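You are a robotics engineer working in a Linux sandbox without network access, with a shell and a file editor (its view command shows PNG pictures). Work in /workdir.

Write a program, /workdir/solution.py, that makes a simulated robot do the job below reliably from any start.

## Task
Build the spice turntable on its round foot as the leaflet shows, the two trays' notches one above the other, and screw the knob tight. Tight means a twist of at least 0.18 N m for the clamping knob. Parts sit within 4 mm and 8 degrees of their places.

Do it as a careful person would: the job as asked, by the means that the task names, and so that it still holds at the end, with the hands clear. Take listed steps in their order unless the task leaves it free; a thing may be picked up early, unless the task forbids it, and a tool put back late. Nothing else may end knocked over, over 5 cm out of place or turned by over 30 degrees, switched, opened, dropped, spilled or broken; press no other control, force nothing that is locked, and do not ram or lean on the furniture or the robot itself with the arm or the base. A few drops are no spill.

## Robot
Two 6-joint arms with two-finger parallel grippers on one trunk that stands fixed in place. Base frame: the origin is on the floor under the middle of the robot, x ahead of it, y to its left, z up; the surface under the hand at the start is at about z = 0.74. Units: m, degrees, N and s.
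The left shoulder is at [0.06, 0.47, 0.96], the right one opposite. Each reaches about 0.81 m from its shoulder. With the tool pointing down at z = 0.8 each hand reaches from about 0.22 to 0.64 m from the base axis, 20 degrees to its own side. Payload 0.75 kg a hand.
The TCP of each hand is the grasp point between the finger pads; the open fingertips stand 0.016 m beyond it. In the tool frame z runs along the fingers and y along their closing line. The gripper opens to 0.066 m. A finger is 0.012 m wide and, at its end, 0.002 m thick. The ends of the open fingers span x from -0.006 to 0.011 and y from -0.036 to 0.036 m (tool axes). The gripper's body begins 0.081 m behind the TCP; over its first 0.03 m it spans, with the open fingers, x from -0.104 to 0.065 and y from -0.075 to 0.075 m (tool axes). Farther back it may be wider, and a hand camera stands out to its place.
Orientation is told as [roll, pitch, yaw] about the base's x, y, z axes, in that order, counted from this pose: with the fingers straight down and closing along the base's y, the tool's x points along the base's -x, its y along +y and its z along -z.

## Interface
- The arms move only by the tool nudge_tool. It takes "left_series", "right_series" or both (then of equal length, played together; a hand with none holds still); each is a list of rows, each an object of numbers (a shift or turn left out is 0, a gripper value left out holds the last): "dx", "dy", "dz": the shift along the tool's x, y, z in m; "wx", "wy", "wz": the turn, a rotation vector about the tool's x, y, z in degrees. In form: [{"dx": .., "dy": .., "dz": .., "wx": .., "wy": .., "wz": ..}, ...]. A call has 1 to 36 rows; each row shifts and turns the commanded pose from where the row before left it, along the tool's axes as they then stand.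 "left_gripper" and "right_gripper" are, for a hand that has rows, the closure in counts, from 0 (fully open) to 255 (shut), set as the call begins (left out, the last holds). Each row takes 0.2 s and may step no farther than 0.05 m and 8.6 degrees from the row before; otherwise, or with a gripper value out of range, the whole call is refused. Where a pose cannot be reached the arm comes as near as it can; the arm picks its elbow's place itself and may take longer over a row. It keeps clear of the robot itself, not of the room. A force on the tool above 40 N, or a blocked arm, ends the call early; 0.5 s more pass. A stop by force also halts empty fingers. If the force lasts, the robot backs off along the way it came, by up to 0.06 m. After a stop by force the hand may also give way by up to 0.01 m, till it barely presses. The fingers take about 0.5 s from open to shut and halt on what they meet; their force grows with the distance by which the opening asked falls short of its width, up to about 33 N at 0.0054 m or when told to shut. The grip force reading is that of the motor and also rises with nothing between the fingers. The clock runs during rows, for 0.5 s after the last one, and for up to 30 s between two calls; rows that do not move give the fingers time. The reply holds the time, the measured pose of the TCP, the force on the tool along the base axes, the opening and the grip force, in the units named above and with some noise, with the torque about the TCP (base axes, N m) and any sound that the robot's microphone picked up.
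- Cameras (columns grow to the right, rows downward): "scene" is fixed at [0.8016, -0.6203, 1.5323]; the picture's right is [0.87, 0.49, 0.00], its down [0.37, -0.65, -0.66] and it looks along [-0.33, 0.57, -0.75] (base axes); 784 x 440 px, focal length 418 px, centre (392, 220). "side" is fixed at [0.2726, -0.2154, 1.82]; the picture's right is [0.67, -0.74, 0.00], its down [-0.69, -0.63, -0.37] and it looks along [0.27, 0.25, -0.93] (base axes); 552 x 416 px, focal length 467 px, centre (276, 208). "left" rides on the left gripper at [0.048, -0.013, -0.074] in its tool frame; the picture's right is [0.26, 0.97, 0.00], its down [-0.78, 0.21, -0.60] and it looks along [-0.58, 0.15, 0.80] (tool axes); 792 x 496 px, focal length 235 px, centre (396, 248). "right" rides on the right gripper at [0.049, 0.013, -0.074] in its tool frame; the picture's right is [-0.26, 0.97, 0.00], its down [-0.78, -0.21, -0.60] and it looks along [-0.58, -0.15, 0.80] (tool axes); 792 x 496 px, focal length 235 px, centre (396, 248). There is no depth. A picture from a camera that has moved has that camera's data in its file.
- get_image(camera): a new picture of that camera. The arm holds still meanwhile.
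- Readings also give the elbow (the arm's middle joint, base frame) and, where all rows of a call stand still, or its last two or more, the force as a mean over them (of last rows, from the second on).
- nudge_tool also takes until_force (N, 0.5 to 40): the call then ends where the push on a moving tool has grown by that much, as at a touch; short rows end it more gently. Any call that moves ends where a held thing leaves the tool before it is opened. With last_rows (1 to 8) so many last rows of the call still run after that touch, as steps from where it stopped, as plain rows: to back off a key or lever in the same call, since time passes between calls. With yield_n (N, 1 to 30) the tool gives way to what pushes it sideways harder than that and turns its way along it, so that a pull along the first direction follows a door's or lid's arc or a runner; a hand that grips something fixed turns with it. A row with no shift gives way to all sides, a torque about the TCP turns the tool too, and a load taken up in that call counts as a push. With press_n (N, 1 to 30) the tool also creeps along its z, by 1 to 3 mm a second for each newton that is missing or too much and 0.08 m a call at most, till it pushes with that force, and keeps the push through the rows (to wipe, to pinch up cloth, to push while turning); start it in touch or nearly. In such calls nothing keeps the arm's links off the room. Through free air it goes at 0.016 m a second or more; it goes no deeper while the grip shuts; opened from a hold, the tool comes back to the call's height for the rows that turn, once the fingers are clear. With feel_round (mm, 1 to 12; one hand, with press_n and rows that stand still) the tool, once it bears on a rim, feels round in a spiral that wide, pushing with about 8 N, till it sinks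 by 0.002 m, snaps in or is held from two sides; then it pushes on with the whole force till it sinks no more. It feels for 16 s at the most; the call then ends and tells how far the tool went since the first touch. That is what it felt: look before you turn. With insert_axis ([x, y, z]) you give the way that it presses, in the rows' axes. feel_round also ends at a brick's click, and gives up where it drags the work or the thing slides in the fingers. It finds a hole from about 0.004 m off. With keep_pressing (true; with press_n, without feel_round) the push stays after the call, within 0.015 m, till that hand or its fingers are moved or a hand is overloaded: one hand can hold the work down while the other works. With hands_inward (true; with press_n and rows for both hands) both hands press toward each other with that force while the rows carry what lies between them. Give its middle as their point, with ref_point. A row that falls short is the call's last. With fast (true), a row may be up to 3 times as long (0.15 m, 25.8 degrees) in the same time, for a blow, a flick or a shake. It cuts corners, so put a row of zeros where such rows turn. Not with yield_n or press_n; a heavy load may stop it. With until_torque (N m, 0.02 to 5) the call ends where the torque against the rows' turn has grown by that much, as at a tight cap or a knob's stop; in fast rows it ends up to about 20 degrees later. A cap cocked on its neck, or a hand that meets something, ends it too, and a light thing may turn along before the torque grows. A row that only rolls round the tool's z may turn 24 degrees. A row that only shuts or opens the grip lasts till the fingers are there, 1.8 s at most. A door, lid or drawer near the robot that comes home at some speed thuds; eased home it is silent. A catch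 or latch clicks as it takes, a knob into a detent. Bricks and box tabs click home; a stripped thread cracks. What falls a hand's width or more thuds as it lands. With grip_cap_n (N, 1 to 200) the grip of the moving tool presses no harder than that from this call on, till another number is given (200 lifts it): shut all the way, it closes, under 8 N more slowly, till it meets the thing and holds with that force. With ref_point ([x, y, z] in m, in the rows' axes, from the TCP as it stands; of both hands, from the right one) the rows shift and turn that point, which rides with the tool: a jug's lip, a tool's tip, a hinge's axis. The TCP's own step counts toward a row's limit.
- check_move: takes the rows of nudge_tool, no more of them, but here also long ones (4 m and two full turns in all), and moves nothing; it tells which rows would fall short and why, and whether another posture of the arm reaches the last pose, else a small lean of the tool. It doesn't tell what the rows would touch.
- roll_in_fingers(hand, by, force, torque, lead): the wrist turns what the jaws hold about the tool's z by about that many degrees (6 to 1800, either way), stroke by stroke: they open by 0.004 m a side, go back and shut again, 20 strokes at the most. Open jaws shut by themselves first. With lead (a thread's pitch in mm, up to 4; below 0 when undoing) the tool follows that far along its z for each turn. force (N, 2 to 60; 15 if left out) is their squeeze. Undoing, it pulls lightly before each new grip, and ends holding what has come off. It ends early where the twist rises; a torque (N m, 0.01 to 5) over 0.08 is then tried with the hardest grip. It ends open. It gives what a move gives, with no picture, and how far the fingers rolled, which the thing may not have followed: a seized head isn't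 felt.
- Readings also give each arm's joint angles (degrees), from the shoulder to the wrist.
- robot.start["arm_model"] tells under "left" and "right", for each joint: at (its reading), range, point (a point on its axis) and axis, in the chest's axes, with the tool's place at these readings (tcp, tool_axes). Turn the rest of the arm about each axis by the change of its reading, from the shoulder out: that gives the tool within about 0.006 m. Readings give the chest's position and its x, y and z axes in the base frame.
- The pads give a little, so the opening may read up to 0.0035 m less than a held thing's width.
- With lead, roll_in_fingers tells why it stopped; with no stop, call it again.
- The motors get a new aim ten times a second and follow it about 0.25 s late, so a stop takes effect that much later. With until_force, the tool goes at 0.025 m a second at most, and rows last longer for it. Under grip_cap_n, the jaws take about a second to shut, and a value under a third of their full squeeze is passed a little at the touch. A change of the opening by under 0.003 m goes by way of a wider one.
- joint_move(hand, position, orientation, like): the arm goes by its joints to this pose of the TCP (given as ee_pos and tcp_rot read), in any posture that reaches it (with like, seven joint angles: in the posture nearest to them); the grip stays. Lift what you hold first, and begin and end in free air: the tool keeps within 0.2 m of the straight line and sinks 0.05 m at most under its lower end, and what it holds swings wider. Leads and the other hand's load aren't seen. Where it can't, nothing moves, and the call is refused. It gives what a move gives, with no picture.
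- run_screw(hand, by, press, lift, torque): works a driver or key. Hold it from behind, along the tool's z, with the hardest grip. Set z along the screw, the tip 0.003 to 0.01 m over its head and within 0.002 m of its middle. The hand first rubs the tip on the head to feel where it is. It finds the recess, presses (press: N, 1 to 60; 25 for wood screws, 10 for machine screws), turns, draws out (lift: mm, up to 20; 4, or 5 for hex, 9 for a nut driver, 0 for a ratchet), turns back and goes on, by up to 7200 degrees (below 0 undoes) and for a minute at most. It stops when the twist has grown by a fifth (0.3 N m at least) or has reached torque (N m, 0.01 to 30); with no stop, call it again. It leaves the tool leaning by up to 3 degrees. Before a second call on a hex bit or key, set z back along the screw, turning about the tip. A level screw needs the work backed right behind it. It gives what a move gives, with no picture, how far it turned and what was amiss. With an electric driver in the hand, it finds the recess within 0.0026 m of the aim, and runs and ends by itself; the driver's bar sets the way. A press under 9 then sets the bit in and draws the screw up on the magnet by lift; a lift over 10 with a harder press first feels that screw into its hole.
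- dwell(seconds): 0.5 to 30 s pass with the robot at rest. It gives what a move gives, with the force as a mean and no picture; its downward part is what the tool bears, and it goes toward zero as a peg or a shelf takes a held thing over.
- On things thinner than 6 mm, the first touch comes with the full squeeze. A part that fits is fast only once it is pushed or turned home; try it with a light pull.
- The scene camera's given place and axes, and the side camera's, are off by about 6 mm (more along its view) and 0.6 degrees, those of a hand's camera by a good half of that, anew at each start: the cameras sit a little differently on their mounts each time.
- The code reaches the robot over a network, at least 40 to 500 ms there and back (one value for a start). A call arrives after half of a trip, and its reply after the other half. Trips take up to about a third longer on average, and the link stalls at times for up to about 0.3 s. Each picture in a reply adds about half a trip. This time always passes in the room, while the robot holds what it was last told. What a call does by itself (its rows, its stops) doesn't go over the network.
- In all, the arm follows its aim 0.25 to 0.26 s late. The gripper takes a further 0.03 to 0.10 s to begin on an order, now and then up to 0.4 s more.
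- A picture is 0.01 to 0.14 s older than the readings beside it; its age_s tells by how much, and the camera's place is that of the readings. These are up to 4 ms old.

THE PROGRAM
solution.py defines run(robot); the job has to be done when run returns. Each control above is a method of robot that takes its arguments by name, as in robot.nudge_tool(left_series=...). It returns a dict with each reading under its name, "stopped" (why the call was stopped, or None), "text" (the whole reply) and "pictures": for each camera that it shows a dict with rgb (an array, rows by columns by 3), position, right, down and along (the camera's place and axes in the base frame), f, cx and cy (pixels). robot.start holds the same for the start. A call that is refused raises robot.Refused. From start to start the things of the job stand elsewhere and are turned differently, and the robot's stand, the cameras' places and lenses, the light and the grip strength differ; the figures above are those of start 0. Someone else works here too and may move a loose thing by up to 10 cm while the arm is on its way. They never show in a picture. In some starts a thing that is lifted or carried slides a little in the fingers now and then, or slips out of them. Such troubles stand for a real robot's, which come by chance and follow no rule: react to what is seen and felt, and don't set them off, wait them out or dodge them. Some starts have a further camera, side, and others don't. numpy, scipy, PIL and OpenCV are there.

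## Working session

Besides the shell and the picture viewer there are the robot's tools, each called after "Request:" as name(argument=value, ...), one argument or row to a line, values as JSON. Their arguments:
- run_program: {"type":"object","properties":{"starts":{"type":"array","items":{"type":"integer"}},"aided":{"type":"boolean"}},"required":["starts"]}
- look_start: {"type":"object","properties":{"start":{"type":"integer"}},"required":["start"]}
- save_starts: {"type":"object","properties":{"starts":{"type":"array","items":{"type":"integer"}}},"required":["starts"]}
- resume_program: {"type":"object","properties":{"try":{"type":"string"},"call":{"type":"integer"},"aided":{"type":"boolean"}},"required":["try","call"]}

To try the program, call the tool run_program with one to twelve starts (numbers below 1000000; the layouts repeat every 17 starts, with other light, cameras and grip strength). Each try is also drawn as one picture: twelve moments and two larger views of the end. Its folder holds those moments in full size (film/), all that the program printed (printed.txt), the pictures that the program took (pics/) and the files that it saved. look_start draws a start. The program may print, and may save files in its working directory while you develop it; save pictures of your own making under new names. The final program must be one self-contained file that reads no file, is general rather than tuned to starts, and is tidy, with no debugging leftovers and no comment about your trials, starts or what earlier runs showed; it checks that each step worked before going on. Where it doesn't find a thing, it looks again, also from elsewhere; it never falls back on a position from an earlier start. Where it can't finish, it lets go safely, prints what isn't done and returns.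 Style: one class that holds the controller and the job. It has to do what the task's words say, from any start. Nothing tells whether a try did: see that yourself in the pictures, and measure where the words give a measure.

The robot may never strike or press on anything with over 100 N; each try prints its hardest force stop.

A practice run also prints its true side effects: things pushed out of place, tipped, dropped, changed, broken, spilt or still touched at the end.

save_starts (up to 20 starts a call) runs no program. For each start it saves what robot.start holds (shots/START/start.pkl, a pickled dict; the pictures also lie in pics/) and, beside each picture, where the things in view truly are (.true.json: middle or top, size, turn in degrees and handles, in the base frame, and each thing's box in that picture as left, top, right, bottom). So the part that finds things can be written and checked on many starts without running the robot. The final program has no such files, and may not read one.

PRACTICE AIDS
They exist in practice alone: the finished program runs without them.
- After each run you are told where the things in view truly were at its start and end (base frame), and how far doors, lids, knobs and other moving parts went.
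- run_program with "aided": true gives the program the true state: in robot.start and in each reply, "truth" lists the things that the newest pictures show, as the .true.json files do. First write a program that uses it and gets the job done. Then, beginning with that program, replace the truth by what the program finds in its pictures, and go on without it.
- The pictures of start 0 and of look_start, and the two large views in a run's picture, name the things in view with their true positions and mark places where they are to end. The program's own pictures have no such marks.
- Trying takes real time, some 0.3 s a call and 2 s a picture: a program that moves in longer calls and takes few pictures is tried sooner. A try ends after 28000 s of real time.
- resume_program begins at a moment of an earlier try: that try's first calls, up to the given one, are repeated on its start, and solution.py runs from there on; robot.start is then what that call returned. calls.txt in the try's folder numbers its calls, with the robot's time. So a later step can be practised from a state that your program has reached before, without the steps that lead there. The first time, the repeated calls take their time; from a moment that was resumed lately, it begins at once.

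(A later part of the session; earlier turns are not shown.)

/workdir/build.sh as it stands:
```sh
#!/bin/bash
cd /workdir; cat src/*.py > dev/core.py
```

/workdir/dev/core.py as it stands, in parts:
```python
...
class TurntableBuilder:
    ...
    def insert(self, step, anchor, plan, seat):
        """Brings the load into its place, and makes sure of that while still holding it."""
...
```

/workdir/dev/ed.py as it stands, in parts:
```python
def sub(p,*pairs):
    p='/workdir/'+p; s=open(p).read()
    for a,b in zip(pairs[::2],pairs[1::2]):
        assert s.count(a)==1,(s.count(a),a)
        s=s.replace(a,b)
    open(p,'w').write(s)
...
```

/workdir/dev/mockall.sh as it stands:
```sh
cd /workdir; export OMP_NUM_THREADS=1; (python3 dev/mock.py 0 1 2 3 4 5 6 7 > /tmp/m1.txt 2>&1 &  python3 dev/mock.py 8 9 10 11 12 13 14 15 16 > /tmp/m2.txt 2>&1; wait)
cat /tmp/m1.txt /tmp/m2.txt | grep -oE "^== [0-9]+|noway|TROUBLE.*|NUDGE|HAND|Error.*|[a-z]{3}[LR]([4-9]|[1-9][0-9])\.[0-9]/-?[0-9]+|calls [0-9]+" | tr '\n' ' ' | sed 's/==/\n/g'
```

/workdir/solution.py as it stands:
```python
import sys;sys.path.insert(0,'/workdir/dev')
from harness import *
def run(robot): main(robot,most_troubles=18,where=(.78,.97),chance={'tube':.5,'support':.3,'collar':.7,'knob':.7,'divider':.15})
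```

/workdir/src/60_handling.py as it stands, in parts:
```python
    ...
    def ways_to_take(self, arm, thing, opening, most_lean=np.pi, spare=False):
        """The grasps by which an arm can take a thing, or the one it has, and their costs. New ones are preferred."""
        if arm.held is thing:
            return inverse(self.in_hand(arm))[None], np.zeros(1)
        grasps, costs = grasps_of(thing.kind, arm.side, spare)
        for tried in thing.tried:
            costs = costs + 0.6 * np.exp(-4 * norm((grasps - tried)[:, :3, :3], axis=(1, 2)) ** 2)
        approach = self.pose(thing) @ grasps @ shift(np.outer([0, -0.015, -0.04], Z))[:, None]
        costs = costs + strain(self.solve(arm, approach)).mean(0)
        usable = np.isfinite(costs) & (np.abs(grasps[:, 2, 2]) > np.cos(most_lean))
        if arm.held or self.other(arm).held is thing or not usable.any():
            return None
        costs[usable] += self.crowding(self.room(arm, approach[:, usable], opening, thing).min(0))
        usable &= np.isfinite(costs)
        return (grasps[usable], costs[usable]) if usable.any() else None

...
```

```bash
cd /workdir; cat src/50_motion.py; grep -n "def grasps_of" -A45 src/*.py | cut -d- -f3- | head -90; grep -n "def hand_balls" -A25 src/*.py | cut -d- -f3-
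```

```text
    # ------------------------------------------------------------ reaching and keeping clear

    def links_at(self, arm, joints):
        """The true poses of the arm's links at joint readings, with the tool's as the last."""
        links = self.pose(arm.base) @ chain(joint_steps(joints) @ self.errors[[link.slot for link in arm.links]])
        links[..., 5, :, :] = links[..., 5, :, :] @ FLANGE @ self.errors[arm.hand.slot]
        return links

    def tool_at(self, arm, joints):
        return self.links_at(arm, joints)[..., 5, :, :]

    def solve(self, arm, poses):
        """The joint readings at which the tool is truly at the poses."""
        back = inverse(arm.shoulder)
        joints = wanted = joints_for(back @ poses)
        for _ in range(3):
            joints = joints + wrap(wanted - joints_for(back @ self.tool_at(arm, joints)))
        return joints

    def arm_balls(self, arm, postures, opening, load=None):
        """For each posture, balls that cover the arm and the points of its load."""
        links = self.links_at(arm, postures)
        own = hand_balls(arm.side, round(opening / MM))
        if load is not None:
            own = np.r_[own, np.c_[load, np.zeros(len(load))]]
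        centres = np.concatenate([carry(links[:, 5], own[:, :3]), carry(links[:, 1], 0.3 * Z[None]),
                                  carry(links[:, 2], np.linspace(0, FOREARM, 9)[:, None] * X)], 1)
        radii = np.broadcast_to(np.r_[own[:, 3], 0.05, [0.04] * 9], centres.shape[:2])
        return np.dstack([centres, radii])

    def gaps(self, balls, ignore=(), most=0.03):
        """How far each ball is from the walls, the robot's body, the table and the things, counted up to a limit."""
        x, y, z, radii = np.ascontiguousarray(balls.reshape(-1, 4).T)
        shoulders = np.maximum(np.hypot(x - 0.06, np.abs(y) - 0.47) - 0.06, z - 1.08)
        stand = np.maximum(x - STAND_EDGE - 0.013, z - STAND - 3 * MM)
        walls = [arm.wall - arm.side * y for arm in self.arms]
        result = np.minimum(np.min([z - TABLE, shoulders, stand, *walls], 0) - radii, most)
        for thing in self.things:
            if thing.known and thing not in ignore:
                pose = self.pose(thing)
                corners, reach = carry(pose, thing.shape.points), radii + most + 5 * MM
                low, high = corners.min(0), corners.max(0)
                near = np.flatnonzero((z - reach < max(high[2], pose[2, 3] + thing.shape.height)) & (x + reach > low[0])
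                                      & (x - reach < high[0]) & (y + reach > low[1]) & (y - reach < high[1]))
                if len(near):
                    points = carry(inverse(pose), np.c_[x[near], y[near], z[near]])
                    result[near] = np.minimum(result[near], distance(thing.shape, points) - radii[near])
        return result.reshape(balls.shape[:-1])

    def other(self, arm):
        return self.arms[arm is self.arms[0]]

    def in_hand(self, arm):
        return inverse(self.pose(arm.hand)) @ self.pose(arm.held)

    def clearance(self, arm, postures):
        """For each posture, how near the arm and its load come to anything else."""
        load = carry(self.in_hand(arm), arm.held.shape.points) if arm.held else None
        balls, other = self.arm_balls(arm, postures, arm.width, load), self.other(arm)
        result = self.gaps(balls, [arm.held]).min(1)
        theirs = self.arm_balls(other, other.joints[None], other.width)[0]
        fingers = np.c_[carry(self.pose(other.hand), np.outer([0, -0.045], Z)), other.width / 2 + np.r_[0.015, 0.035]]
        for ball in np.r_[theirs[theirs[:, 3] > 0], fingers]:
            result = np.minimum(result, (norm(balls[..., :3] - ball[:3], axis=2) - balls[..., 3] - ball[3]).min(1))
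        return result

    def route(self, arm, goal, margin=0.025):
        """A way through postures to the goal that keeps a margin, except next to its two ends."""
        ends = np.array([arm.joints, goal])
        tools, rooms = self.tool_at(arm, ends), self.clearance(arm, ends)
        stations = [self.tool_at(arm, ends.mean(0)), *tools]
        vias = [shift(up * Z + back * unit((arm.shoulder - tool)[:3, 3] * (1, 1, 0))) @ tool @ shift(-out * Z)
                for tool, up, (back, out) in product(stations, (0, 0.04, 0.09, 0.15, 0.22, 0.3),
                                                     ((0, 0), (0.07, 0), (0.16, 0), (0.28, 0), (0, 0.06)))]
        vias = self.solve(arm, np.array(vias))
        vias = np.concatenate([vias] + [vias[::5] + np.eye(6)[0] * waist * DEG for waist in (-15, 15)])
        postures = np.r_[ends, vias[np.isfinite(strain(vias))]]
        lengths = norm((postures[:, None] - postures) * (0.5, 0.5, 0.35, 0.15, 0.2, 0.08), axis=2) + 0.03
        checked = set()
        while True:
            _, previous = dijkstra(lengths, indices=1, return_predecessors=True)
            if previous[0] < 0:
                return None
            way = [0]
            while way[-1] != 1:
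                way.append(previous[way[-1]])
            for leg in set(zip(way, way[1:])) - checked:
                path = np.linspace(*postures[list(leg)], int(lengths[leg] / 0.015))
                away = norm(self.tool_at(arm, path)[:, None, :3, 3] - tools[:, :3, 3], axis=2)
                tight = self.clearance(arm, path) < np.minimum((rooms - 3 * MM + 0.2 * away).min(1), margin)
                checked.add(leg)
                if tight.any():
                    lengths[leg] = lengths[leg[::-1]] = np.inf
                    for end in (0, -1):
                        if tight[end]:
                            lengths[leg[end]] = lengths[:, leg[end]] = np.inf
                    break
            else:
                return postures[way]

    # ------------------------------------------------------------ moving

    def send(self, arm, way, **more):
        """One call that leads the command along poses, a row for each step."""
        twists = np.round(to_twist(inverse(way[:-1]) @ way[1:]) / (1, 1, 1, DEG, DEG, DEG), 8)
        rows = [dict(zip(("dx", "dy", "dz", "wx", "wy", "wz"), twist.tolist())) for twist in twists]
        reply = self.robot.nudge_tool(**{arm.name + "_series": rows}, **more)
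        arm.command, stop = way[-1], reply["stopped"]
        for each in self.arms:
            self.read_arm(each, reply)
            each.leaning = any(each.name in line and "leant on" in line for line in reply["text"].splitlines())
            if stop and (each is arm or f"({each.name} hand)" in stop):
                self.start_afresh(each)
        if stop:
            raise RuntimeError(f"the {arm.name} arm was {stop}")
        if "out of reach" in reply["text"]:
            self.stay(arm)
            raise RuntimeError(f"the {arm.name} arm has fallen short")

    @staticmethod
    def start_afresh(arm):
        """Notes that the robot's command has become the measured pose."""
        arm.trend, arm.bias, arm.command = np.zeros(6), np.zeros(6), tool_pose(arm.joints)

    def stay(self, arm, flip=False):
        """Makes the measured pose the command, with the wrist as it is or flipped over."""
        position, orientation, angles = (arm.reply[arm.name + key] for key in ("_ee_pos", "_tcp_rot", "_joint angles"))
        if flip:
            angles = [*angles[:4], wrap(angles[4] + 180, 360), -angles[5], wrap(angles[6] + 180, 360)]
        reply = self.robot.joint_move(hand=arm.name, position=position, orientation=orientation, like=angles)
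        self.start_afresh(arm)
        self.read_arm(arm, reply)

    def rise(self, arm):
        self.glide(arm, shift(max(1.05 - self.pose(arm.hand)[2, 3], 0) * Z) @ self.pose(arm.hand))

    def play(self, arm, poses):
        """Leads the command through poses. An arm that comes to lean on something goes back the way it came."""
        for first in range(0, len(poses), 36):
            way, free = np.r_[[arm.command], poses[first:first + 36]], not arm.leaning
            self.send(arm, way)
            if arm.leaning and free:
                arm.wall = max(arm.wall - 0.03, 0.57)
                self.send(arm, way[::-1])
                raise RuntimeError(f"the {arm.name} arm has met something")
        if arm.held and arm.width < arm.least_width:
            raise RuntimeError(f"the {arm.held.kind} has slipped out")

    def drive(self, arm, path, free=True):
        """Runs through postures, a row each, with the command leading by the joints' lag.

        In free air, what is left of the error teaches the bias.
        """
        trends, arm.push = [], np.zeros(3)
        for last, joints in zip([arm.joints, *path], path):
            arm.trend = np.clip(arm.trend + (joints - last) / (0.06 * DEG), -1, 1)
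            trends.append(arm.trend)
        poses = np.r_[[arm.command], self.command_for(arm, np.array(path), np.array(trends))]
        cuts = (effort_of(poses) / 1.3).astype(int)
        self.play(arm, np.concatenate([between(a, b, n + 2)[1:] for a, b, n in zip(poses, poses[1:], cuts)]))
        if free:
            wanted, reached = tool_pose(np.array([path[-1], arm.joints]))
            error = np.r_[(wanted - reached)[:3, 3], to_twist(wanted @ inverse(reached))[3:]]
            most, scatter = doubt(15, 15, 2, 2), doubt(1, 1, 0.3, 0.3)
            arm.bias = arm.bias + 0.8 * np.clip(error, -most, most) - 0.4 * np.clip(error, -scatter, scatter)

    @staticmethod
    def command_for(arm, joints, trend):
        pose = tool_pose(joints + lag(joints, trend))
        pose[..., :3, :3] = turn(arm.bias[3:])[:3, :3] @ pose[..., :3, :3]
        return shift(arm.bias[:3]) @ pose

    def relax(self, arm):
        """Takes all lead out of the command, so that the arm neither pushes nor creeps."""
        arm.trend = np.zeros(6)
        self.drive(arm, [arm.joints], free=False)

    def roll(self, arm, angle):
        count = int(abs(angle) / (22 * DEG)) + 1
        self.play(arm, arm.command @ turn(Z, np.linspace(0, angle, count + 1)[1:]))

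    @staticmethod
    def check_reach(arm, postures):
        low = np.minimum(JOINT_LOW - 5 * DEG, arm.joints - DEG)
        high = np.maximum(JOINT_HIGH + 5 * DEG, arm.joints + DEG)
        if np.any((postures < low) | (postures > high)):
            raise RuntimeError(f"the {arm.name} arm does not reach")

    def travel(self, arm, goal):
        """Goes to a posture by a clear way, easing in and out."""
        self.check_reach(arm, goal)
        if arm.reply[arm.name + "_joint angles"][5] < 0:
            with suppress(RuntimeError):
                self.rise(arm)
            self.stay(arm, flip=arm.reply[arm.name + "_joint angles"][5] < 0)
        way = self.route(arm, goal)
        way = self.route(arm, goal, 0.012) if way is None else way
        if way is None:
            raise RuntimeError(f"the {arm.name} arm has no clear way")
        path = np.concatenate([np.linspace(a, b, 30) for a, b in zip(way, way[1:])])
        effort = np.r_[0, np.cumsum(effort_of(tool_pose(path)))]
        count = int(effort[-1]) + 4
        pace = np.minimum(np.minimum(np.arange(count) + 0.7, count - 0.5 - np.arange(count)), 3)
        marks = np.cumsum(pace) / pace.sum() * effort[-1]
        self.drive(arm, np.stack([np.interp(marks, effort, joint) for joint in path.T], 1))

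    def glide(self, arm, pose, step=0.012, free=True):
        """Goes straight to a pose, by about so long a step a row."""
        twist = to_twist(inverse(self.pose(arm.hand)) @ pose)
        count = int(max(norm(twist[:3]) / step, norm(twist[3:]) / (4 * DEG))) + 2
        path = self.solve(arm, between(self.pose(arm.hand), pose, count))
        path = path[1:] + arm.joints - path[0]
        self.check_reach(arm, path)
        self.drive(arm, path, free)

    def settle(self, arm, pose, point=np.zeros(3), within=0.7 * MM, tries=6):
        """Corrects the tool till a point that rides on it is where the pose puts it."""
        bias, last, stalled = arm.bias, np.ones(3), 0
        for attempt in range(tries + 1):
            miss = (carry(self.pose(arm.hand), point) - carry(pose, point)) * (1, 1, 0.5)
            if norm(miss) < within and norm(to_twist(inverse(pose) @ self.pose(arm.hand))[3:]) < 1.2 * DEG:
                return True
            held_back = norm(np.maximum(miss, (-np.inf, -np.inf, 0)))
            stalled, last = (stalled + held_back) * (held_back > max(2.2 * MM, 3 * norm(miss - last))), miss
            if stalled > 6 * MM:
                arm.bias = bias
                raise RuntimeError(f"the {arm.name} hand has met something")
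            if attempt < tries:
                self.glide(arm, pose)
        return False

    def grip(self, arm, opening):
        counts = int(np.clip(round(255 * (1 - opening / OPEN)), 0, 255))
        self.send(arm, np.array([arm.command] * 2), **{arm.name + "_gripper": counts})

src/35_tables.py:71:def grasps_of(kind, side, spare):
    """The tool's poses on a part that touch it with the pads alone, and their costs."""
    part, shape = (SPARE_GRIPS if spare else PARTS)[kind], shape_of(kind)
    frames = (part.frames if spare else alike(kind)[::part.repeats])[:, None]
    leans = [*range(-60, -20, 15), -20, -10, *range(0, 81, 5)]
    rank, heading, lean = np.array(list(product(range(len(part.heights)), part.headings, leans))).T
    poses = (shift(np.outer(np.take(part.heights, rank), Z * MM)) @ turn(Z, heading * DEG) @ turn(Y, -lean * DEG)
             @ POINTING_DOWN @ shift(-PINCH))
    costs = 0.3 * rank + np.minimum(((lean - part.lean) / 22) ** 2, 1 + np.abs(lean - part.lean) / 30)
    # The square pole is best held by its flats, but its edges will do.
    skew = wrap(heading, 90) * (kind == "pole")
    squared, costs, fits = turn(Z, -skew * DEG) @ poses, costs + np.minimum(np.abs(skew) / 15, 1.5), True
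    for extra, back, least in ((0, 0, -0.6), (5, 0, 1), (5, 12, 1), (5, 25, 1)):
        balls = hand_balls(side, part.width + extra)
        points = carry(frames[0] @ squared @ shift(-back * MM * Z), balls[:, :3])
        gaps = distance(shape, points.reshape(-1, 3)).reshape(len(poses), -1) - balls[:, 3]
        fits &= gaps.min(1) > least * MM
    return np.concatenate(frames @ poses[fits]), np.tile(costs[fits], len(frames))


src/20_shapes.py:217:def hand_balls(side, opening_mm):
    """Balls (x, y, z, radius) in the tool's axes that cover the fingers, the gripper and its cameras."""
    balls = []
    for z, sign, outer in product((15.8, 12, 8, 3, -2, -8, -15, -22, -30, -39, -50, -62), (-1, 1), (0, 1)):
        back, front = np.interp(z, [-51, 15.8], [-26, -1.4]), np.interp(z, [-50, -39, 15.8], [28, 19.3, 8.4])
        balls += [(x, sign * (opening_mm / 2 + finger_y(z, outer)), z, 0) for x in np.linspace(back, front, 3 + outer)]
    balls += [(x, y, -97, 17) for x, y in product((-16, 14), np.linspace(-60, 60, 7))]
    balls += [(x, y, z, 16) for (x, z), y in product(((-95, -111), (-77, -120), (-55, -128)), (-10, 10))]
    balls += [(51, -13 * side, -79, 17), (36, -13 * side, -92, 16), (0, 0, -130, 38), (0, 0, -165, 36)]
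    return np.array(balls) * MM
```

```bash
cd /workdir; export OMP_NUM_THREADS=1; python3 - <<'E'
import sys; sys.path.insert(0,'dev')
from ed import sub
sub('src/60_handling.py', '''        usable = np.isfinite(costs) & (np.abs(grasps[:, 2, 2]) > np.cos(most_lean))
''', '''        level = np.abs(approach[0, :, 2, 1]) < 0.7
        usable = np.isfinite(costs) & level & (np.abs(grasps[:, 2, 2]) > np.cos(most_lean))
''')
E
./build.sh; cat dev/fall.py; ./g 043 | head -5; ls -d runs/043* 2>/dev/null || ls
```

```text
# python3 dev/fall.py SEED N layout... : mock recoveries of parts lying anywhere
from mock import *
import io,contextlib
TILTS={'bearing':[0,90],'pole':[93],'support':[0,63,63,180],'tube':[90],'collar':[0,90],'knob':[0,180,60,90],'divider':[90]}
TRAY='TRAY' in os.environ
class Fall(Mock):
    def nudge(s,p):
        t=p.thing; P=s.pose(t); d=((P@p.ends[1])-(P@p.ends[0]))[:3,3]*(1,1,0); super().nudge(p); c=shift(carry(P,t.shape.middle)); R=s.random.uniform(-.6,.6); shelf=s.built('tray')[-1] if P[2,3]>.82 else None; H=s.ground_heights(t.kind,shelf); Q=P
        for f in np.linspace(0,s.random.uniform(.4,.8),9):
            N=at_rest(t.shape,(shift(f*d)@c@turn(Z,R*f)@inverse(c)@P)[None],H)[0]
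            if N[2,3]>Q[2,3]+.002 or s.gaps(np.pad(carry(N,t.shape.points),((0,0),(0,1)))+(.013,0,.002,0)).min()<0: break
            Q=N
        s.assume(t,shelf,Q,np.zeros(6))
    def note_trouble(s,e):
        print('TROUBLE',e,end=' '); s.tr=getattr(s,'tr',0)+1
        if s.tr>1 or 'no way' in str(e): raise KeyError
if __name__=='__main__':
  rng=np.random.default_rng(int(sys.argv[1])); good=total=0; lo,hi=eval(os.environ.get('XR','.19,.7'))
  for L in map(int,sys.argv[3:]):
    b=make(L); b.__class__=Fall; snaps=[]
    with contextlib.redirect_stdout(io.StringIO()):
        b.calibrate(); b.bring_foot()
        for st in STEPS:
            r,b.robot=b.robot,None; snaps.append((st,pickle.dumps(b.__dict__))); b.robot=r; b.install(st)
    for i in range(int(sys.argv[2])):
        st,sn=snaps[rng.integers(len(snaps))]
        if TRAY: st,sn=snaps[rng.choice([4,5,6,7,9,10,11,12])]
        if st.kind not in TILTS: continue
        b=Fall.__new__(Fall); b.__dict__.update(pickle.loads(sn)); b.robot=r; hook(b)
        for t in b.things: t.shape=shape_of(t.kind)
        t=b.loose(st.kind)[0]; t.known=False; shelf=b.built('tray')[-1] if TRAY else None; H=b.ground_heights(t.kind,shelf); tilt=rng.choice(TILTS[t.kind])
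        while True:
            xy=rng.uniform((lo,-.5),(hi,.5)); yaw=rng.uniform(0,360)
            if TRAY:
                xy=b.pose(shelf)[:2,3]+rng.uniform(-.1,.1,2)
                if value_at(H,np.r_[xy,0])<.8: continue
            P=at_rest(t.shape,(shift((*xy,0))@turn(Z,yaw*DEG)@turn(X,tilt*DEG)@turn(Z,45*DEG*(t.kind=='support'))@shift(-t.shape.middle))[None],H)[0]; pts=carry(P,t.shape.points)
            if np.ptp(value_at(H,pts))==0 and b.gaps(np.pad(pts,((0,0),(0,1)))+(.013,0,.002,0)).min()>0 and b.gaps(np.pad(pts,((0,0),(0,1)))[pts[:,0]>.19]+(0,0,.002,0)).min(initial=1)>0: break
        if 'ONLY' in os.environ and f'{L}/{i}' not in os.environ['ONLY'].split(): continue
        b.assume(t,shelf,P,np.zeros(6)); t.dropped=True; o=io.StringIO(); t0=time.time()
        with contextlib.redirect_stdout(o):
            try: ok=b.persist(partial(b.install,st))
            except KeyError: ok=False
        good+=ok; total+=1
        if not ok or 'TROUB' in o.getvalue() or 'ONLY' in os.environ: print(f'{L}/{i}','ok' if ok else 'FAIL',st.name,tilt,round(yaw),carry(P,t.shape.middle),'->',carry(b.pose(t),t.shape.middle),' '.join(l for l in o.getvalue().split('\n') if 'noway' not in l)[:170],f'{time.time()-t0:.0f}s',flush=True)
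  print(good,'of',total)
--- 043_start112
[8 10s] ## study 11 righ:e9 left:e6 leaf: tray:e10 tray:e6 foot:e7 divi:MISSING divi:MISSING divi:MISSING divi:MISSING pole:MISSING supp:MISSING supp:MISSING tube:MISSING bear:MISSING coll:MISSING kno
[26 40s] ## study 111111111111 righ:e4 left:e6 leaf: tray:e4 tray:e7 foot:e5 divi:e3 divi:e4T2 divi:e6 divi:e6T3 pole:e4 supp:e3 supp:e5 tube:e5 bear:e6 coll:e3 knob:e2
[106 174s] ## seat bearing bear[0 1 788]y96.0t0
[136 218s] ## seat pole pole[0 0 877]y-75.0t0
runs/043_start112
runs/043_start113
runs/043_start114
runs/043_start115
runs/043_start116
runs/043_start117
```

```bash
cd /workdir; cat src/70_stack.py
```

```text
    # ------------------------------------------------------------ turning the stack

    def built(self, *kinds):
        """The parts of some kinds that are in their places, from the bottom up."""
        return sorted((thing for thing in self.all_of(*kinds) if thing.built), key=lambda thing: self.pose(thing)[2, 3])

    def plan_spin(self, angle):
        """The easiest arm and grasp for turning the stack on its bearing, or None."""
        plans, axis = [], upright(self.pose(*self.built("pole")))
        turns = axis @ turn(Z, np.linspace(0, angle, 9))[:, None] @ inverse(axis)
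        for arm, thing in product(self.arms, self.built("pole") + self.built("support", "tray", "tube", "collar")[-1:]):
            ways = self.ways_to_take(arm, thing, PARTS[thing.kind].width * MM + 0.009, 22 * DEG)
            if ways:
                grasps, costs = ways
                postures = self.solve(arm, turns @ self.pose(thing) @ grasps)
                costs = 0.5 * costs + strain(postures).max(0)
                costs[np.abs(np.diff(postures, axis=0)).max((0, 2)) > 1.2] = np.inf
                k = costs.argmin()
                plans.append(Record(cost=costs[k], arm=arm, thing=thing, grasp=grasps[k]))
        return cheapest(plans)

    def spin(self, angle):
        plan, (pole,) = self.plan_spin(angle), self.built("pole")
        if plan is None:
            raise RuntimeError("no hand can turn the stack")
        self.close_on(plan)
        arm, axis = plan.arm, upright(self.pose(pole))
        turns = axis @ turn(Z, np.linspace(0, angle, int(abs(angle) / (6 * DEG)) + 2)) @ inverse(axis)
        path = self.solve(arm, turns @ self.pose(arm.hand))
        self.drive(arm, path[1:] + arm.joints - path[0], free=False)
        self.assume(pole, pole.parent, turns[-1] @ axis, doubt(0.3, 0.2, 1, 8))
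        self.back_off(arm)
        self.watch()

    def turn_to_suit(self, planner, easy):
        """A planner's plan. Where that is not easy, the stack is first turned to a better heading.

        It is always turned clockwise, like the knob, so that both trays take up their play the same way.
        """
        plan = planner(np.inf)
        for pole in self.built("pole") * 2:
            limit, step, strokes = plan.cost - 1 if plan else np.inf, pole.step, []
            for angle in np.arange(-40, -360, -40) * DEG:
                if limit > easy - 1:
                    pole.step, count = step @ turn(Z, angle), 1 + int(angle < -np.pi)
                    option, pole.step = planner(limit), step
                    if option and self.plan_spin(angle / count):
                        limit, strokes = option.cost, [angle / count] * count
            if not strokes:
                break
            for angle in strokes:
                self.spin(angle)
            plan = planner(np.inf)
        return plan

    # ------------------------------------------------------------ the foot

    def in_the_way(self, plan):
        """The things that the foot or the hand would meet on the way to a site, or that the trays would cover."""
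        way = between(self.pose(plan.thing), plan.goal, 20)
        tools = np.r_[way @ plan.grasp, way[[0, -1]] @ plan.grasp @ shift(-0.04 * Z)]
        hand = np.concatenate(self.arm_balls(plan.arm, self.solve(plan.arm, tools), OPEN))
        rim = np.concatenate(carry(way, np.r_[circle(70, 8), circle(35, 8, 12)] * MM))
        balls, result = np.r_[hand, np.c_[rim, np.zeros(len(rim))]], []
        for thing in self.things:
            if thing.known and not thing.parent and thing is not plan.thing:
                pose, small = self.pose(thing), thing.kind in SMALL
                gap = np.min(distance(thing.shape, carry(inverse(pose), balls[:, :3])) - balls[:, 3])
                keep_off = (0.085 if thing.kind in ("bearing", "pole") else 0.115) + thing.shape.breadth
                if gap < 0.01 * small or small and norm((pose - plan.goal)[:2, 3]) < keep_off:
                    result.append(thing)
        return result

    def is_at(self, foot, site, within=0.015):
        return norm((self.pose(foot) - site)[:2, 3] * (1, 0.6)) < within

    def plan_site(self, foot):
        """The arm, grasp and site for the foot that need least clearing."""
        small, plans = [thing for thing in self.all_of(*SMALL) if thing.known], []
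        turns, knob = np.arange(-3, 4) * 15 * DEG, self.pose(*self.all_of("knob"))
        for site, gone in product(SITES, (small, [thing for thing in small if thing.kind != "pole"])):
            for thing in gone:
                thing.known = False
            goals = site @ turn(Z, yaw_of(self.pose(foot)) + turns)
            options = [self.plan_transfer(foot, goals, 3 * np.abs(turns), arms=[arm]) for arm in self.arms]
            for thing in gone:
                thing.known = True
            for plan in filter(None, options):
                plan.clear = self.in_the_way(plan)
                plan.cost += 20 * abs(site[1, 3]) + 2 * (site[1, 3] * knob[1, 3] < 0) - 2 * self.is_at(foot, site)
                plan.cost += sum(2 + 10 * thing.shape.height if thing.kind in SMALL else 30 for thing in plan.clear)
                plans.append(plan)
        return cheapest(plans)

    def bring_foot(self):
        """Clears the way, and slides the foot, which is too heavy to lift, to where both hands can build."""
        self.free_hands()
        for _ in range(8):
            foot, = self.located("foot")
            plan = self.plan_site(foot)
            if plan is None:
                raise RuntimeError("the foot is out of reach")
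            clear = [thing for thing in plan.clear if thing.kind in SMALL]
            clear.sort(key=lambda thing: -thing.shape.height)
            aside = next(filter(None, map(self.plan_aside, clear)), None)
            if aside is None:
                break
            self.put_aside(aside)
        if not self.is_at(foot, plan.goal):
            self.take_hold(plan)
            self.drag(plan.arm, plan.goal)
            self.release_foot(plan.arm)
            if not self.sees(plan.arm, foot) or not self.is_at(foot, plan.goal):
                raise RuntimeError("the foot has not come to its site")
        foot.built = True

    def release_foot(self, arm):
        self.sees(arm, arm.held)
        pose = upright(self.pose(arm.held))
        pose[2, 3] = TABLE
        self.let_go(arm, None, pose, doubt(3, 0.2, 0.1, 0.1))

    # ------------------------------------------------------------ putting parts in

    def bring_over(self, arm, anchor, place, within):
        self.make_way(self.other(arm), self.pose(anchor)[:3, 3])
        self.travel(arm, self.posture_near(arm, self.tool_for(arm, shift(0.007 * Z) @ self.pose(anchor) @ place)))
        self.line_up(arm, anchor, place, within)

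    def ease_in(self, arm, anchor, seat, entry, radius):
        """Sets the load into a round hole: tipped, its low edge finds the wall, then it is righted."""
        inward = unit((arm.shoulder - self.pose(anchor))[:3, 3] * (1, 1, 0))

        def at(back, height, tip):
            goal = self.pose(anchor) @ seat
            pivot = shift(carry(goal @ inverse(self.in_hand(arm)), self.lowest_point(arm)))
            return shift(height * Z - back * inward) @ pivot @ turn(np.cross(Z, inward), tip) @ inverse(pivot) @ goal

        tip, back, aside = 8 * DEG, 2.8 * MM, 135 * radius * inward
        start = at(back, entry + radius * tip + 4 * MM, tip)
        self.bring_over(arm, anchor, inverse(self.pose(anchor)) @ start, 0.9 * MM)
        self.guide(arm, (at(back, entry, tip), -2 * Z, 4), (at(0, entry, tip), aside - 2 * Z, 3),
                   (at(0, entry - MM, tip), aside - 2 * Z, 2), (at(0, entry - 3 * MM, 0), 0.7 * aside - 3 * Z, 5),
                   (at(0, entry - 0.01, 0), -Z, 3))
        self.check_depth(arm, at(0, max(entry - 6 * MM, entry / 2), 0))
        self.guide(arm, (at(0, 0, 0), -3 * Z, int(entry / 0.004)), (at(0, 0, 0), -10 * Z, 3))

    def thread(self, arm, pole, seat, entry, drop):
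        """Leads the load down the square pole, wiggling it over the pole's shoulder."""
        def at(height, wiggle=0):
            return self.pose(pole) @ shift(max(height, 0) * Z) @ turn(Z, wiggle * DEG) @ seat

        self.bring_over(arm, pole, shift((entry + 0.005) * Z) @ seat, MM)
        self.guide(arm, (at(entry - 0.016), 0 * Z, 5), (at(entry - 0.022, 3), -Z, 3),
                   (at(entry - 0.026, -3), -Z, 3), (at(entry - 0.035), -Z, 3))
        self.check_depth(arm, at(max(entry - 0.028, 5 * MM)))
        self.guide(arm, (at(drop + 0.005), -Z, int((entry - drop) / 0.008)), (at(drop), -2 * Z, 3))

    def slot_in(self, arm, tray, seat):
        """Slides a divider down between the tray's guides."""
        self.bring_over(arm, tray, shift(0.026 * Z) @ seat, MM)
        self.line_up(arm, tray, shift(0.014 * Z) @ seat, 0.8 * MM)
        goal = self.pose(tray) @ seat
        self.guide(arm, (shift(0.006 * Z) @ goal, -Z, 4), (goal, -3 * Z, 3))

    def start_thread(self, arm, pole, seat):
        """Sets the knob on the stud and turns it till the thread has it."""
        seats = seat @ alike("knob")
        poses = shift(0.02 * Z) @ self.pose(pole) @ seats @ turn(Z, -np.arange(0, 201, 10) * DEG)[:, None]
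        strains = np.maximum.accumulate(strain(self.solve(arm, self.tool_for(arm, poses))))
        seat = seats[np.argmin(np.minimum(strains, 3).mean(0) + strains[0])]
        self.bring_over(arm, pole, shift(0.01 * Z) @ seat, 0.7 * MM)
        self.guide(arm, (self.pose(pole) @ shift(MM * Z) @ seat, -3 * Z, 6))
        poses = self.pose(arm.held) @ turn(Z, -np.arange(0, 201, 5) * DEG)
        reached = np.isfinite(np.cumsum(strain(self.solve(arm, shift(0.02 * Z) @ self.tool_for(arm, poses)))))
        self.guide(arm, *[(pose, -3 * Z, 1) for pose in poses[:max(reached.sum(), 1)]])

    def check_depth(self, arm, pose):
        """Raises unless the load has come down as far as a pose, and not beside it."""
        miss = carry(self.pose(arm.hand) - self.tool_for(arm, pose), self.lowest_point(arm))
        if miss[2] > 0 or norm(miss[:2]) > (6 if arm.held.kind == "divider" else 13) * MM:
            raise RuntimeError(f"the {arm.held.kind} has not gone in")

    def goals(self, step, anchor):
        """The poses in which a step's part is in its place."""
        ways = alike({"pole": "foot", "tray": "pole"}.get(step.kind, step.kind))
        if step.kind == "tray" and self.built("tray"):
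            heading = yaw_of(inverse(self.pose(anchor)) @ self.pose(*self.built("tray")))
            ways = turn(Z, [heading - wrap(heading, np.pi / 2)])
        return self.pose(anchor) @ step.seat @ ways

    def plan_step(self, step, anchor, limit):
        goals = self.goals(step, anchor)
        costs = 0.5 * np.abs(wrap(yaw_of(goals) - 45 * DEG)) * (step.name == "lower tray")
        return cheapest(self.plan_transfer(thing, goals, costs, step.entry, step.drop, limit)
                        for thing in self.loose(step.kind))

    def plan_remedy(self, planner, kind, limit):
        return cheapest(plan for plan in map(planner, self.loose(kind)) if plan and plan.cost < limit)

    def prepare(self, step, anchor):
        """A plan for a step. A part that lies awkwardly is first stood up, handed over, or got into the open."""
        aside, nudge = (self.plan_aside, self.put_aside), (self.plan_nudge, self.nudge)
        remedies = [aside, (self.plan_hand_over, self.hand_over), nudge, (self.plan_clearing, self.put_aside)]
        fair, mild = {"tray": (4, nudge), "divider": (np.inf, None)}.get(step.kind, (6, aside))
        easy = 4 if step.kind in ("tray", "divider") else 50
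        for attempt in range(6):
            self.located(step.kind)
            plan = self.turn_to_suit(partial(self.plan_step, step, anchor), easy)
            if plan and (plan.cost < fair or attempt):
                return plan
            for planner, remedy in [mild] if plan else remedies:
                way = self.turn_to_suit(partial(self.plan_remedy, planner, step.kind), 50)
                if way:
                    remedy(way)
                    break
            if not plan and not way:
                break
        for thing in self.loose(step.kind):
            thing.misses += 3
        raise RuntimeError(f"there is no way to take the {step.name}")

    def insert(self, step, anchor, plan, seat):
        """Brings the load into its place, and makes sure of that while still holding it."""
        arm = plan.arm
        if step.anchor == "foot":
            self.ease_in(arm, anchor, seat, step.entry, 0.022 if step.kind == "bearing" else 0.01)
        elif step.anchor == "tray":
            self.slot_in(arm, anchor, seat)
        elif step.kind == "knob":
            self.start_thread(arm, anchor, seat)
        else:
            self.thread(arm, anchor, seat, step.entry, plan.drop)
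        self.guide(arm, (self.pose(plan.thing), max(arm.push[2], -4) * Z, 2))
        self.watch()
        self.check_depth(arm, shift((plan.drop + 3 * MM + min(step.entry / 8, 7 * MM)) * Z) @ self.pose(anchor) @ seat)

    def sits(self, step, anchor):
        """Tells whether a part has been seen in a step's place, and counts it as built in if so."""
        for thing in self.all_of(step.kind):
            goals = self.goals(step, anchor)
            errors = inverse(goals) @ self.pose(thing)
            k = norm(to_twist(errors)[:, 3:], axis=1).argmin()
            middle = thing.shape.middle
            if (thing.known and not thing.built and all(thing is not arm.held for arm in self.arms)
                    and norm(errors[k, :3, 3] if step.kind == "pole" else carry(errors[k], middle) - middle) < 3 * MM
                    and tilt_of(errors[k]) < 7 * DEG and abs(yaw_of(errors[k])) < 30 * DEG):
                self.assume(thing, anchor, self.pose(thing) if step.kind == "pole" else goals[k], SEAT_PLAY)
                thing.built = True
                return True
        return False

    def install(self, step):
        """Does one step of the leaflet, and sees that the part sits."""
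        anchor, (foot,) = self.built(step.anchor)[-1], self.built("foot")
        self.free_hands(keep=step.kind)
        self.located(step.kind)
        if self.sits(step, anchor):
            return
        if not self.built("tray") and not any(self.is_at(foot, site, 0.025) for site in SITES):
            self.bring_foot()
        plan = self.prepare(step, anchor)
        arm, thing, seat = plan.arm, plan.thing, inverse(self.pose(anchor)) @ plan.goal
        self.pick(plan)
        try:
            self.insert(step, anchor, plan, seat)
        except RuntimeError:
            # What slips out right over its place may well land in it.
            if arm.width > arm.least_width or norm((self.pose(thing) - plan.goal)[:2, 3]) > 0.02:
                raise
        self.let_go(arm, anchor, self.pose(anchor) @ seat, doubt(0.8, 2.5 + 0.2 * plan.drop / MM, 1.5, 3))
        if not self.sees(arm, thing):
            self.forget(thing)
        if not self.sits(step, anchor):
            thing.dropped = True
            raise RuntimeError(f"the {step.name} is not seen in its place")

    # ------------------------------------------------------------ tightening

    def plan_brace(self, limit):
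        """Which hand stops the upper tray with shut fingers in its notch, and how, while the other turns the knob."""
        tray, plans = self.pose(self.built("tray")[-1]), []
        aside, radius, lean = np.array(list(product((0, -10), (0.085, 0.075), (70, 60)))).T
        stops = (shift(np.outer(radius, X) + (0, -0.024, 0.01)) @ turn(Z, aside * DEG) @ turn(Y, lean * DEG)
                 @ POINTING_DOWN @ shift(-PINCH))
        for arm in self.arms:
            postures = self.solve(arm, tray @ stops)
            balls = self.arm_balls(arm, postures, 0)
            local = carry(inverse(tray), balls[..., :3])
            swept = (np.maximum(norm(local[..., :2], axis=2) - 0.115, 0.139 - local[..., 2]) - balls[..., 3]).min(1)
            costs = (strain(postures) + strain(self.solve(arm, tray @ stops @ shift(-0.05 * Z))) / 2
                     + self.crowding(self.gaps(balls).min(1) / 2) + self.crowding(swept / 3)
                     + strain(self.solve(self.other(arm), self.over(self.other(arm), carry(tray, 0.1 * Z)))))
            plans.append(Record(cost=costs.min(), arm=arm, stop=stops[costs.argmin()]))
        return cheapest(plan for plan in plans if plan.cost < limit)

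    @staticmethod
    def over(arm, point, roll=0.0):
        """The tool pointing straight down at a point, with the wrist rolled from its middle."""
        ahead = point - arm.shoulder[:3, 3]
        return shift(point) @ turn(Z, np.arctan2(ahead[1], ahead[0]) - roll) @ POINTING_DOWN

    def height_on_pole(self, thing):
        return (inverse(self.pose(thing.parent)) @ self.pose(thing))[2, 3]

    def centre_on(self, arm, knob):
        """Brings the open fingers round the knob, by sight."""
        pole = knob.parent
        self.assume(knob, pole, self.pose(pole) @ shift(self.height_on_pole(knob) * Z), doubt(0.3, 2, 0.6, 0))
        if not self.shows([knob], self.watch()):
            raise RuntimeError("the knob is not seen on the pole")
        heading = turn(Z, yaw_of(self.pose(arm.hand) @ POINTING_DOWN))
        tool = shift(carry(self.pose(knob), 0.022 * Z)) @ heading @ POINTING_DOWN @ shift(-MM * X)
        if (self.pose(arm.hand) - tool)[2, 3] > 0.015:
            self.settle(arm, shift(0.025 * Z) @ tool, within=1.2 * MM, tries=3)
        self.settle(arm, tool, within=1.2 * MM, tries=3)
        self.relax(arm)

    def stroke(self, arm, knob, gently):
        """Turns the knob as far as the wrist goes or till it is tight. Returns the highest twist felt."""
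        self.roll(arm, -160 * DEG - arm.joints[5])
        self.centre_on(arm, knob)
        self.roll(arm, 10 * DEG)
        idle, twists = max(arm.twist, WRIST_FRICTION), [0.0]
        self.grip(arm, 0)
        while arm.joints[5] < 145 * DEG and abs(arm.width - 0.0407) < 1.5 * MM and twists[-1] < FIRM_TWIST:
            step = 17 if gently or twists[-1] > 0.07 else 50
            self.roll(arm, min(step * DEG, 155 * DEG - arm.joints[5]))
            twists.append(arm.twist - idle)
        self.grip(arm, 0.056)
        return max(twists)

    def tighten(self):
        (knob,), tray, plan = self.built("knob"), self.built("tray")[-1], self.plan_brace(np.inf)
        if plan is None:
            raise RuntimeError("no hand reaches the notch")
        brace, arm = plan.arm, self.other(plan.arm)
        self.make_way(brace, self.pose(knob)[:3, 3])
        self.grip(arm, 0.056)
        self.travel(arm, self.solve(arm, self.over(arm, carry(self.pose(knob), 0.055 * Z))))
        self.grip(brace, 0)
        self.travel(brace, self.solve(brace, self.pose(tray) @ plan.stop @ shift(-0.05 * Z)))
        self.watch()
        self.settle(brace, self.pose(tray) @ plan.stop, PINCH, 1.5 * MM, 3)
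        self.relax(brace)
        twists = [0.0]
        for _ in range(14):
            twists.append(self.stroke(arm, knob, gently=twists[-1] > TIGHT_TWIST / 2))
            tight = twists[-1] >= FIRM_TWIST or min(twists[-2:]) >= TIGHT_TWIST
            if tight and self.height_on_pole(knob) < KNOB_HOME + 4 * MM:
                break
        else:
            raise RuntimeError("the knob does not get tight")
        self.glide(brace, self.pose(brace.hand) @ shift((0, -0.004, -0.06)))
        self.make_way(brace, self.pose(knob)[:3, 3])
        self.back_off(arm)

    def leans(self, foot, knob):
        """Tells whether the knob is off the foot's axis, as the hands see it from both sides."""
        for arm in self.arms:
            self.make_way(arm, self.pose(foot)[:3, 3])
        self.watch()
        return norm((self.pose(knob) - self.pose(foot))[:2, 3]) > 2.4 * MM

    def straighten(self):
        """Stands the pole upright in the play of its bearing."""
        foot, knob = self.built("foot", "knob")
        if not self.leans(foot, knob):
            return
        above = carry(self.pose(knob), 0.055 * Z)
        arm = min(self.arms, key=lambda arm: strain(self.solve(arm, self.over(arm, above))))
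        self.grip(arm, 0.056)
        self.travel(arm, self.solve(arm, self.over(arm, above)))
        self.centre_on(arm, knob)
        self.grip(arm, 0.038)
        for _ in range(3):
            self.watch()
            offset = (self.pose(foot) - self.pose(knob))[:3, 3] * (1, 1, 0)
            self.glide(arm, shift(offset) @ self.pose(arm.hand), 2 * MM)
        self.back_off(arm)
        if self.leans(foot, knob):
            raise RuntimeError("the pole leans")
```

```bash
cd /workdir; export OMP_NUM_THREADS=1; (time bash dev/mockall.sh) 2>&1 | tail -25; ./g 043 | grep -A40 "043_start115" | cut -c1-260 | head -45
```

```text
 0 fooL8.9/50 noway calls 481 
 1 calls 464 
 2 fooR5.2/45 polL5.4/70 NUDGE TROUBLE search ['install', 'prepare', 'located', 'search'] calls 284 
 3 fooL7.1/55 calls 434 
 4 calls 431 
 5 calls 425 
 6 calls 384 
 7 fooL7.2/45 calls 428 
 8 calls 406 
 9 fooL4.2/35 noway calls 455 
 10 fooL5.4/25 calls 427 
 11 calls 469 
 12 fooL6.0/40 knoR4.4/50 calls 431 
 13 fooL7.1/45 calls 476 
 14 polL5.6/75 calls 402 
 15 beaL4.0/40 calls 463 
 16 calls 419 
real	2m45.481s
user	4m51.555s
sys	0m4.587s
--- 043_start115
[8 9s] ## study 11 righ:e1 left:e2 leaf: tray:e1 tray:e3 foot:e1 divi:MISSING divi:MISSING divi:MISSING divi:MISSING pole:MISSING supp:MISSING supp:MISSING tube:MISSING bear:MISSING coll:MISSING knob:
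[26 42s] ## study 111111111111 righ:e2 left:e3 leaf: tray:e3 tray:e4 foot:e3 divi:e3 divi:e3 divi:e3 divi:e3T2 pole:e3 supp:e3 supp:e3 tube:e3 bear:e3 coll:e3 knob:e3
[137 227s] ## seat bearing bear[0 1 788]y113.0t0
[174 276s] ## seat pole pole[0 0 877]y-152.0t0
[203 326s] ## seat lower support supp[0 1 815]y28.0t0
[232 375s] ## seat lower tray tray[0 -1 841]y28.0t0
[248 401s] ## TEST DROP divider [0.34 0.09 0.88]
 !! 249 nudge_tool None ['heard: thud']
[251 404s] ### TROUBLE the divider has slipped out ['install', 'insert', 'slot_in', 'bring_over', 'bring_over', 'travel', 'drive', 'drive', 'play', 'play']
[258 410s] ## study 111 divi:MISSING
[276 445s] ## study 1111111111111 divi:MISSING
[286 473s] ## study 1111111111111111111 divi:e1
[296 492s] ### TROUBLE the left hand has met something ['install', 'pick', 'take_hold', 'close_on', 'close_on', 'settle']
[300 497s] ## spin -140
[321 523s] ## spin -140
[393 611s] ## seat first divider divi[-59 -16 850]y16.0t2
[430 657s] ## seat second divider divi[-59 -16 850]y15.0t2 divi[16 -60 850]y105.0t2
[445 681s] ## TEST DROP tube [0.33 -0.02 1.01]
 !! 446 nudge_tool None ['heard: thud']
[448 684s] ### TROUBLE the tube has slipped out ['install', 'insert', 'thread', 'bring_over', 'bring_over', 'travel', 'drive', 'drive', 'play', 'play']
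[456 695s] ## study 1111 tube:MISSING
[475 734s] ## study 11111111111111 tube:MISSING
[490 782s] ## study 1111111111111111001111 tube:MISSING
[509 834s] ## study 11111111111111110011111100001111 tube:MISSING
[527 888s] ## study 111111111111111100111111000011111111111111 tube:MISSING
[545 954s] ## study 1111111111111111001111110000111111111111111100110011 tube:MISSING
[563 1020s] ## study 11111111111111110011111100001111111111111111001100111100110011 tube:MISSING
[563 1020s] ### TROUBLE a tube is not found ['install', 'located']
[571 1057s] ## study 0011 tube:MISSING
[589 1089s] ## study 00111111111111 tube:MISSING
[607 1131s] ## study 001111111111111100110011 tube:MISSING
[625 1182s] ## study 0011111111111111001100111100110011 tube:MISSING
[643 1236s] ## study 00111111111111110011001111001100111111111111 tube:MISSING
[657 1290s] ## study 0011111111111111001100111100110011111111111111110011 tube:MISSING
[672 1352s] ## study 001111111111111100110011110011001111111111111111001111001111 tube:MISSING
[672 1352s] ### TROUBLE a tube is not found ['install', 'located']
[680 1389s] ## study 0011 tube:MISSING
[698 1421s] ## study 00111111111111 tube:MISSING
[716 1466s] ## study 001111111111111111110011 tube:MISSING
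[735 1517s] ## study 0011111111111111111100111100110011 tube:e2t90T92
```

```bash
cd /workdir; ./build.sh; cp dev/core.py solution.py; python3 -c "import ast;ast.parse(open('solution.py').read())"; head -30 solution.py; wc solution.py
```

```text
"""Builds the spice turntable with two soft arms.

Edge models of the parts are fitted to the camera pictures. One Kalman filter holds the places
of all parts together with the errors of the arms and cameras, so every look also calibrates
the robot. Each step of the leaflet is planned, carried out, looked at and, if need be, redone.
Lengths are in metres and angles in radians, except in the drawings of the parts (millimetres).
"""
from contextlib import suppress
from functools import lru_cache, partial
from itertools import product
from types import SimpleNamespace as Record

import cv2
import numpy as np
from numpy.linalg import norm
from scipy.sparse.csgraph import dijkstra
from scipy.spatial.transform import Rotation

MM, DEG = 1e-3, np.pi / 180
X, Y, Z = np.eye(3)
TABLE, STAND, STAND_EDGE = 0.74, 0.833, 0.17
WALLS = {"left": 0.635, "right": 0.675}


# ---------------------------------------------------------------- poses

def unit(vectors):
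    return vectors / np.maximum(norm(vectors, axis=-1, keepdims=True), 1e-12)


  2374  15064 128257 solution.py
```

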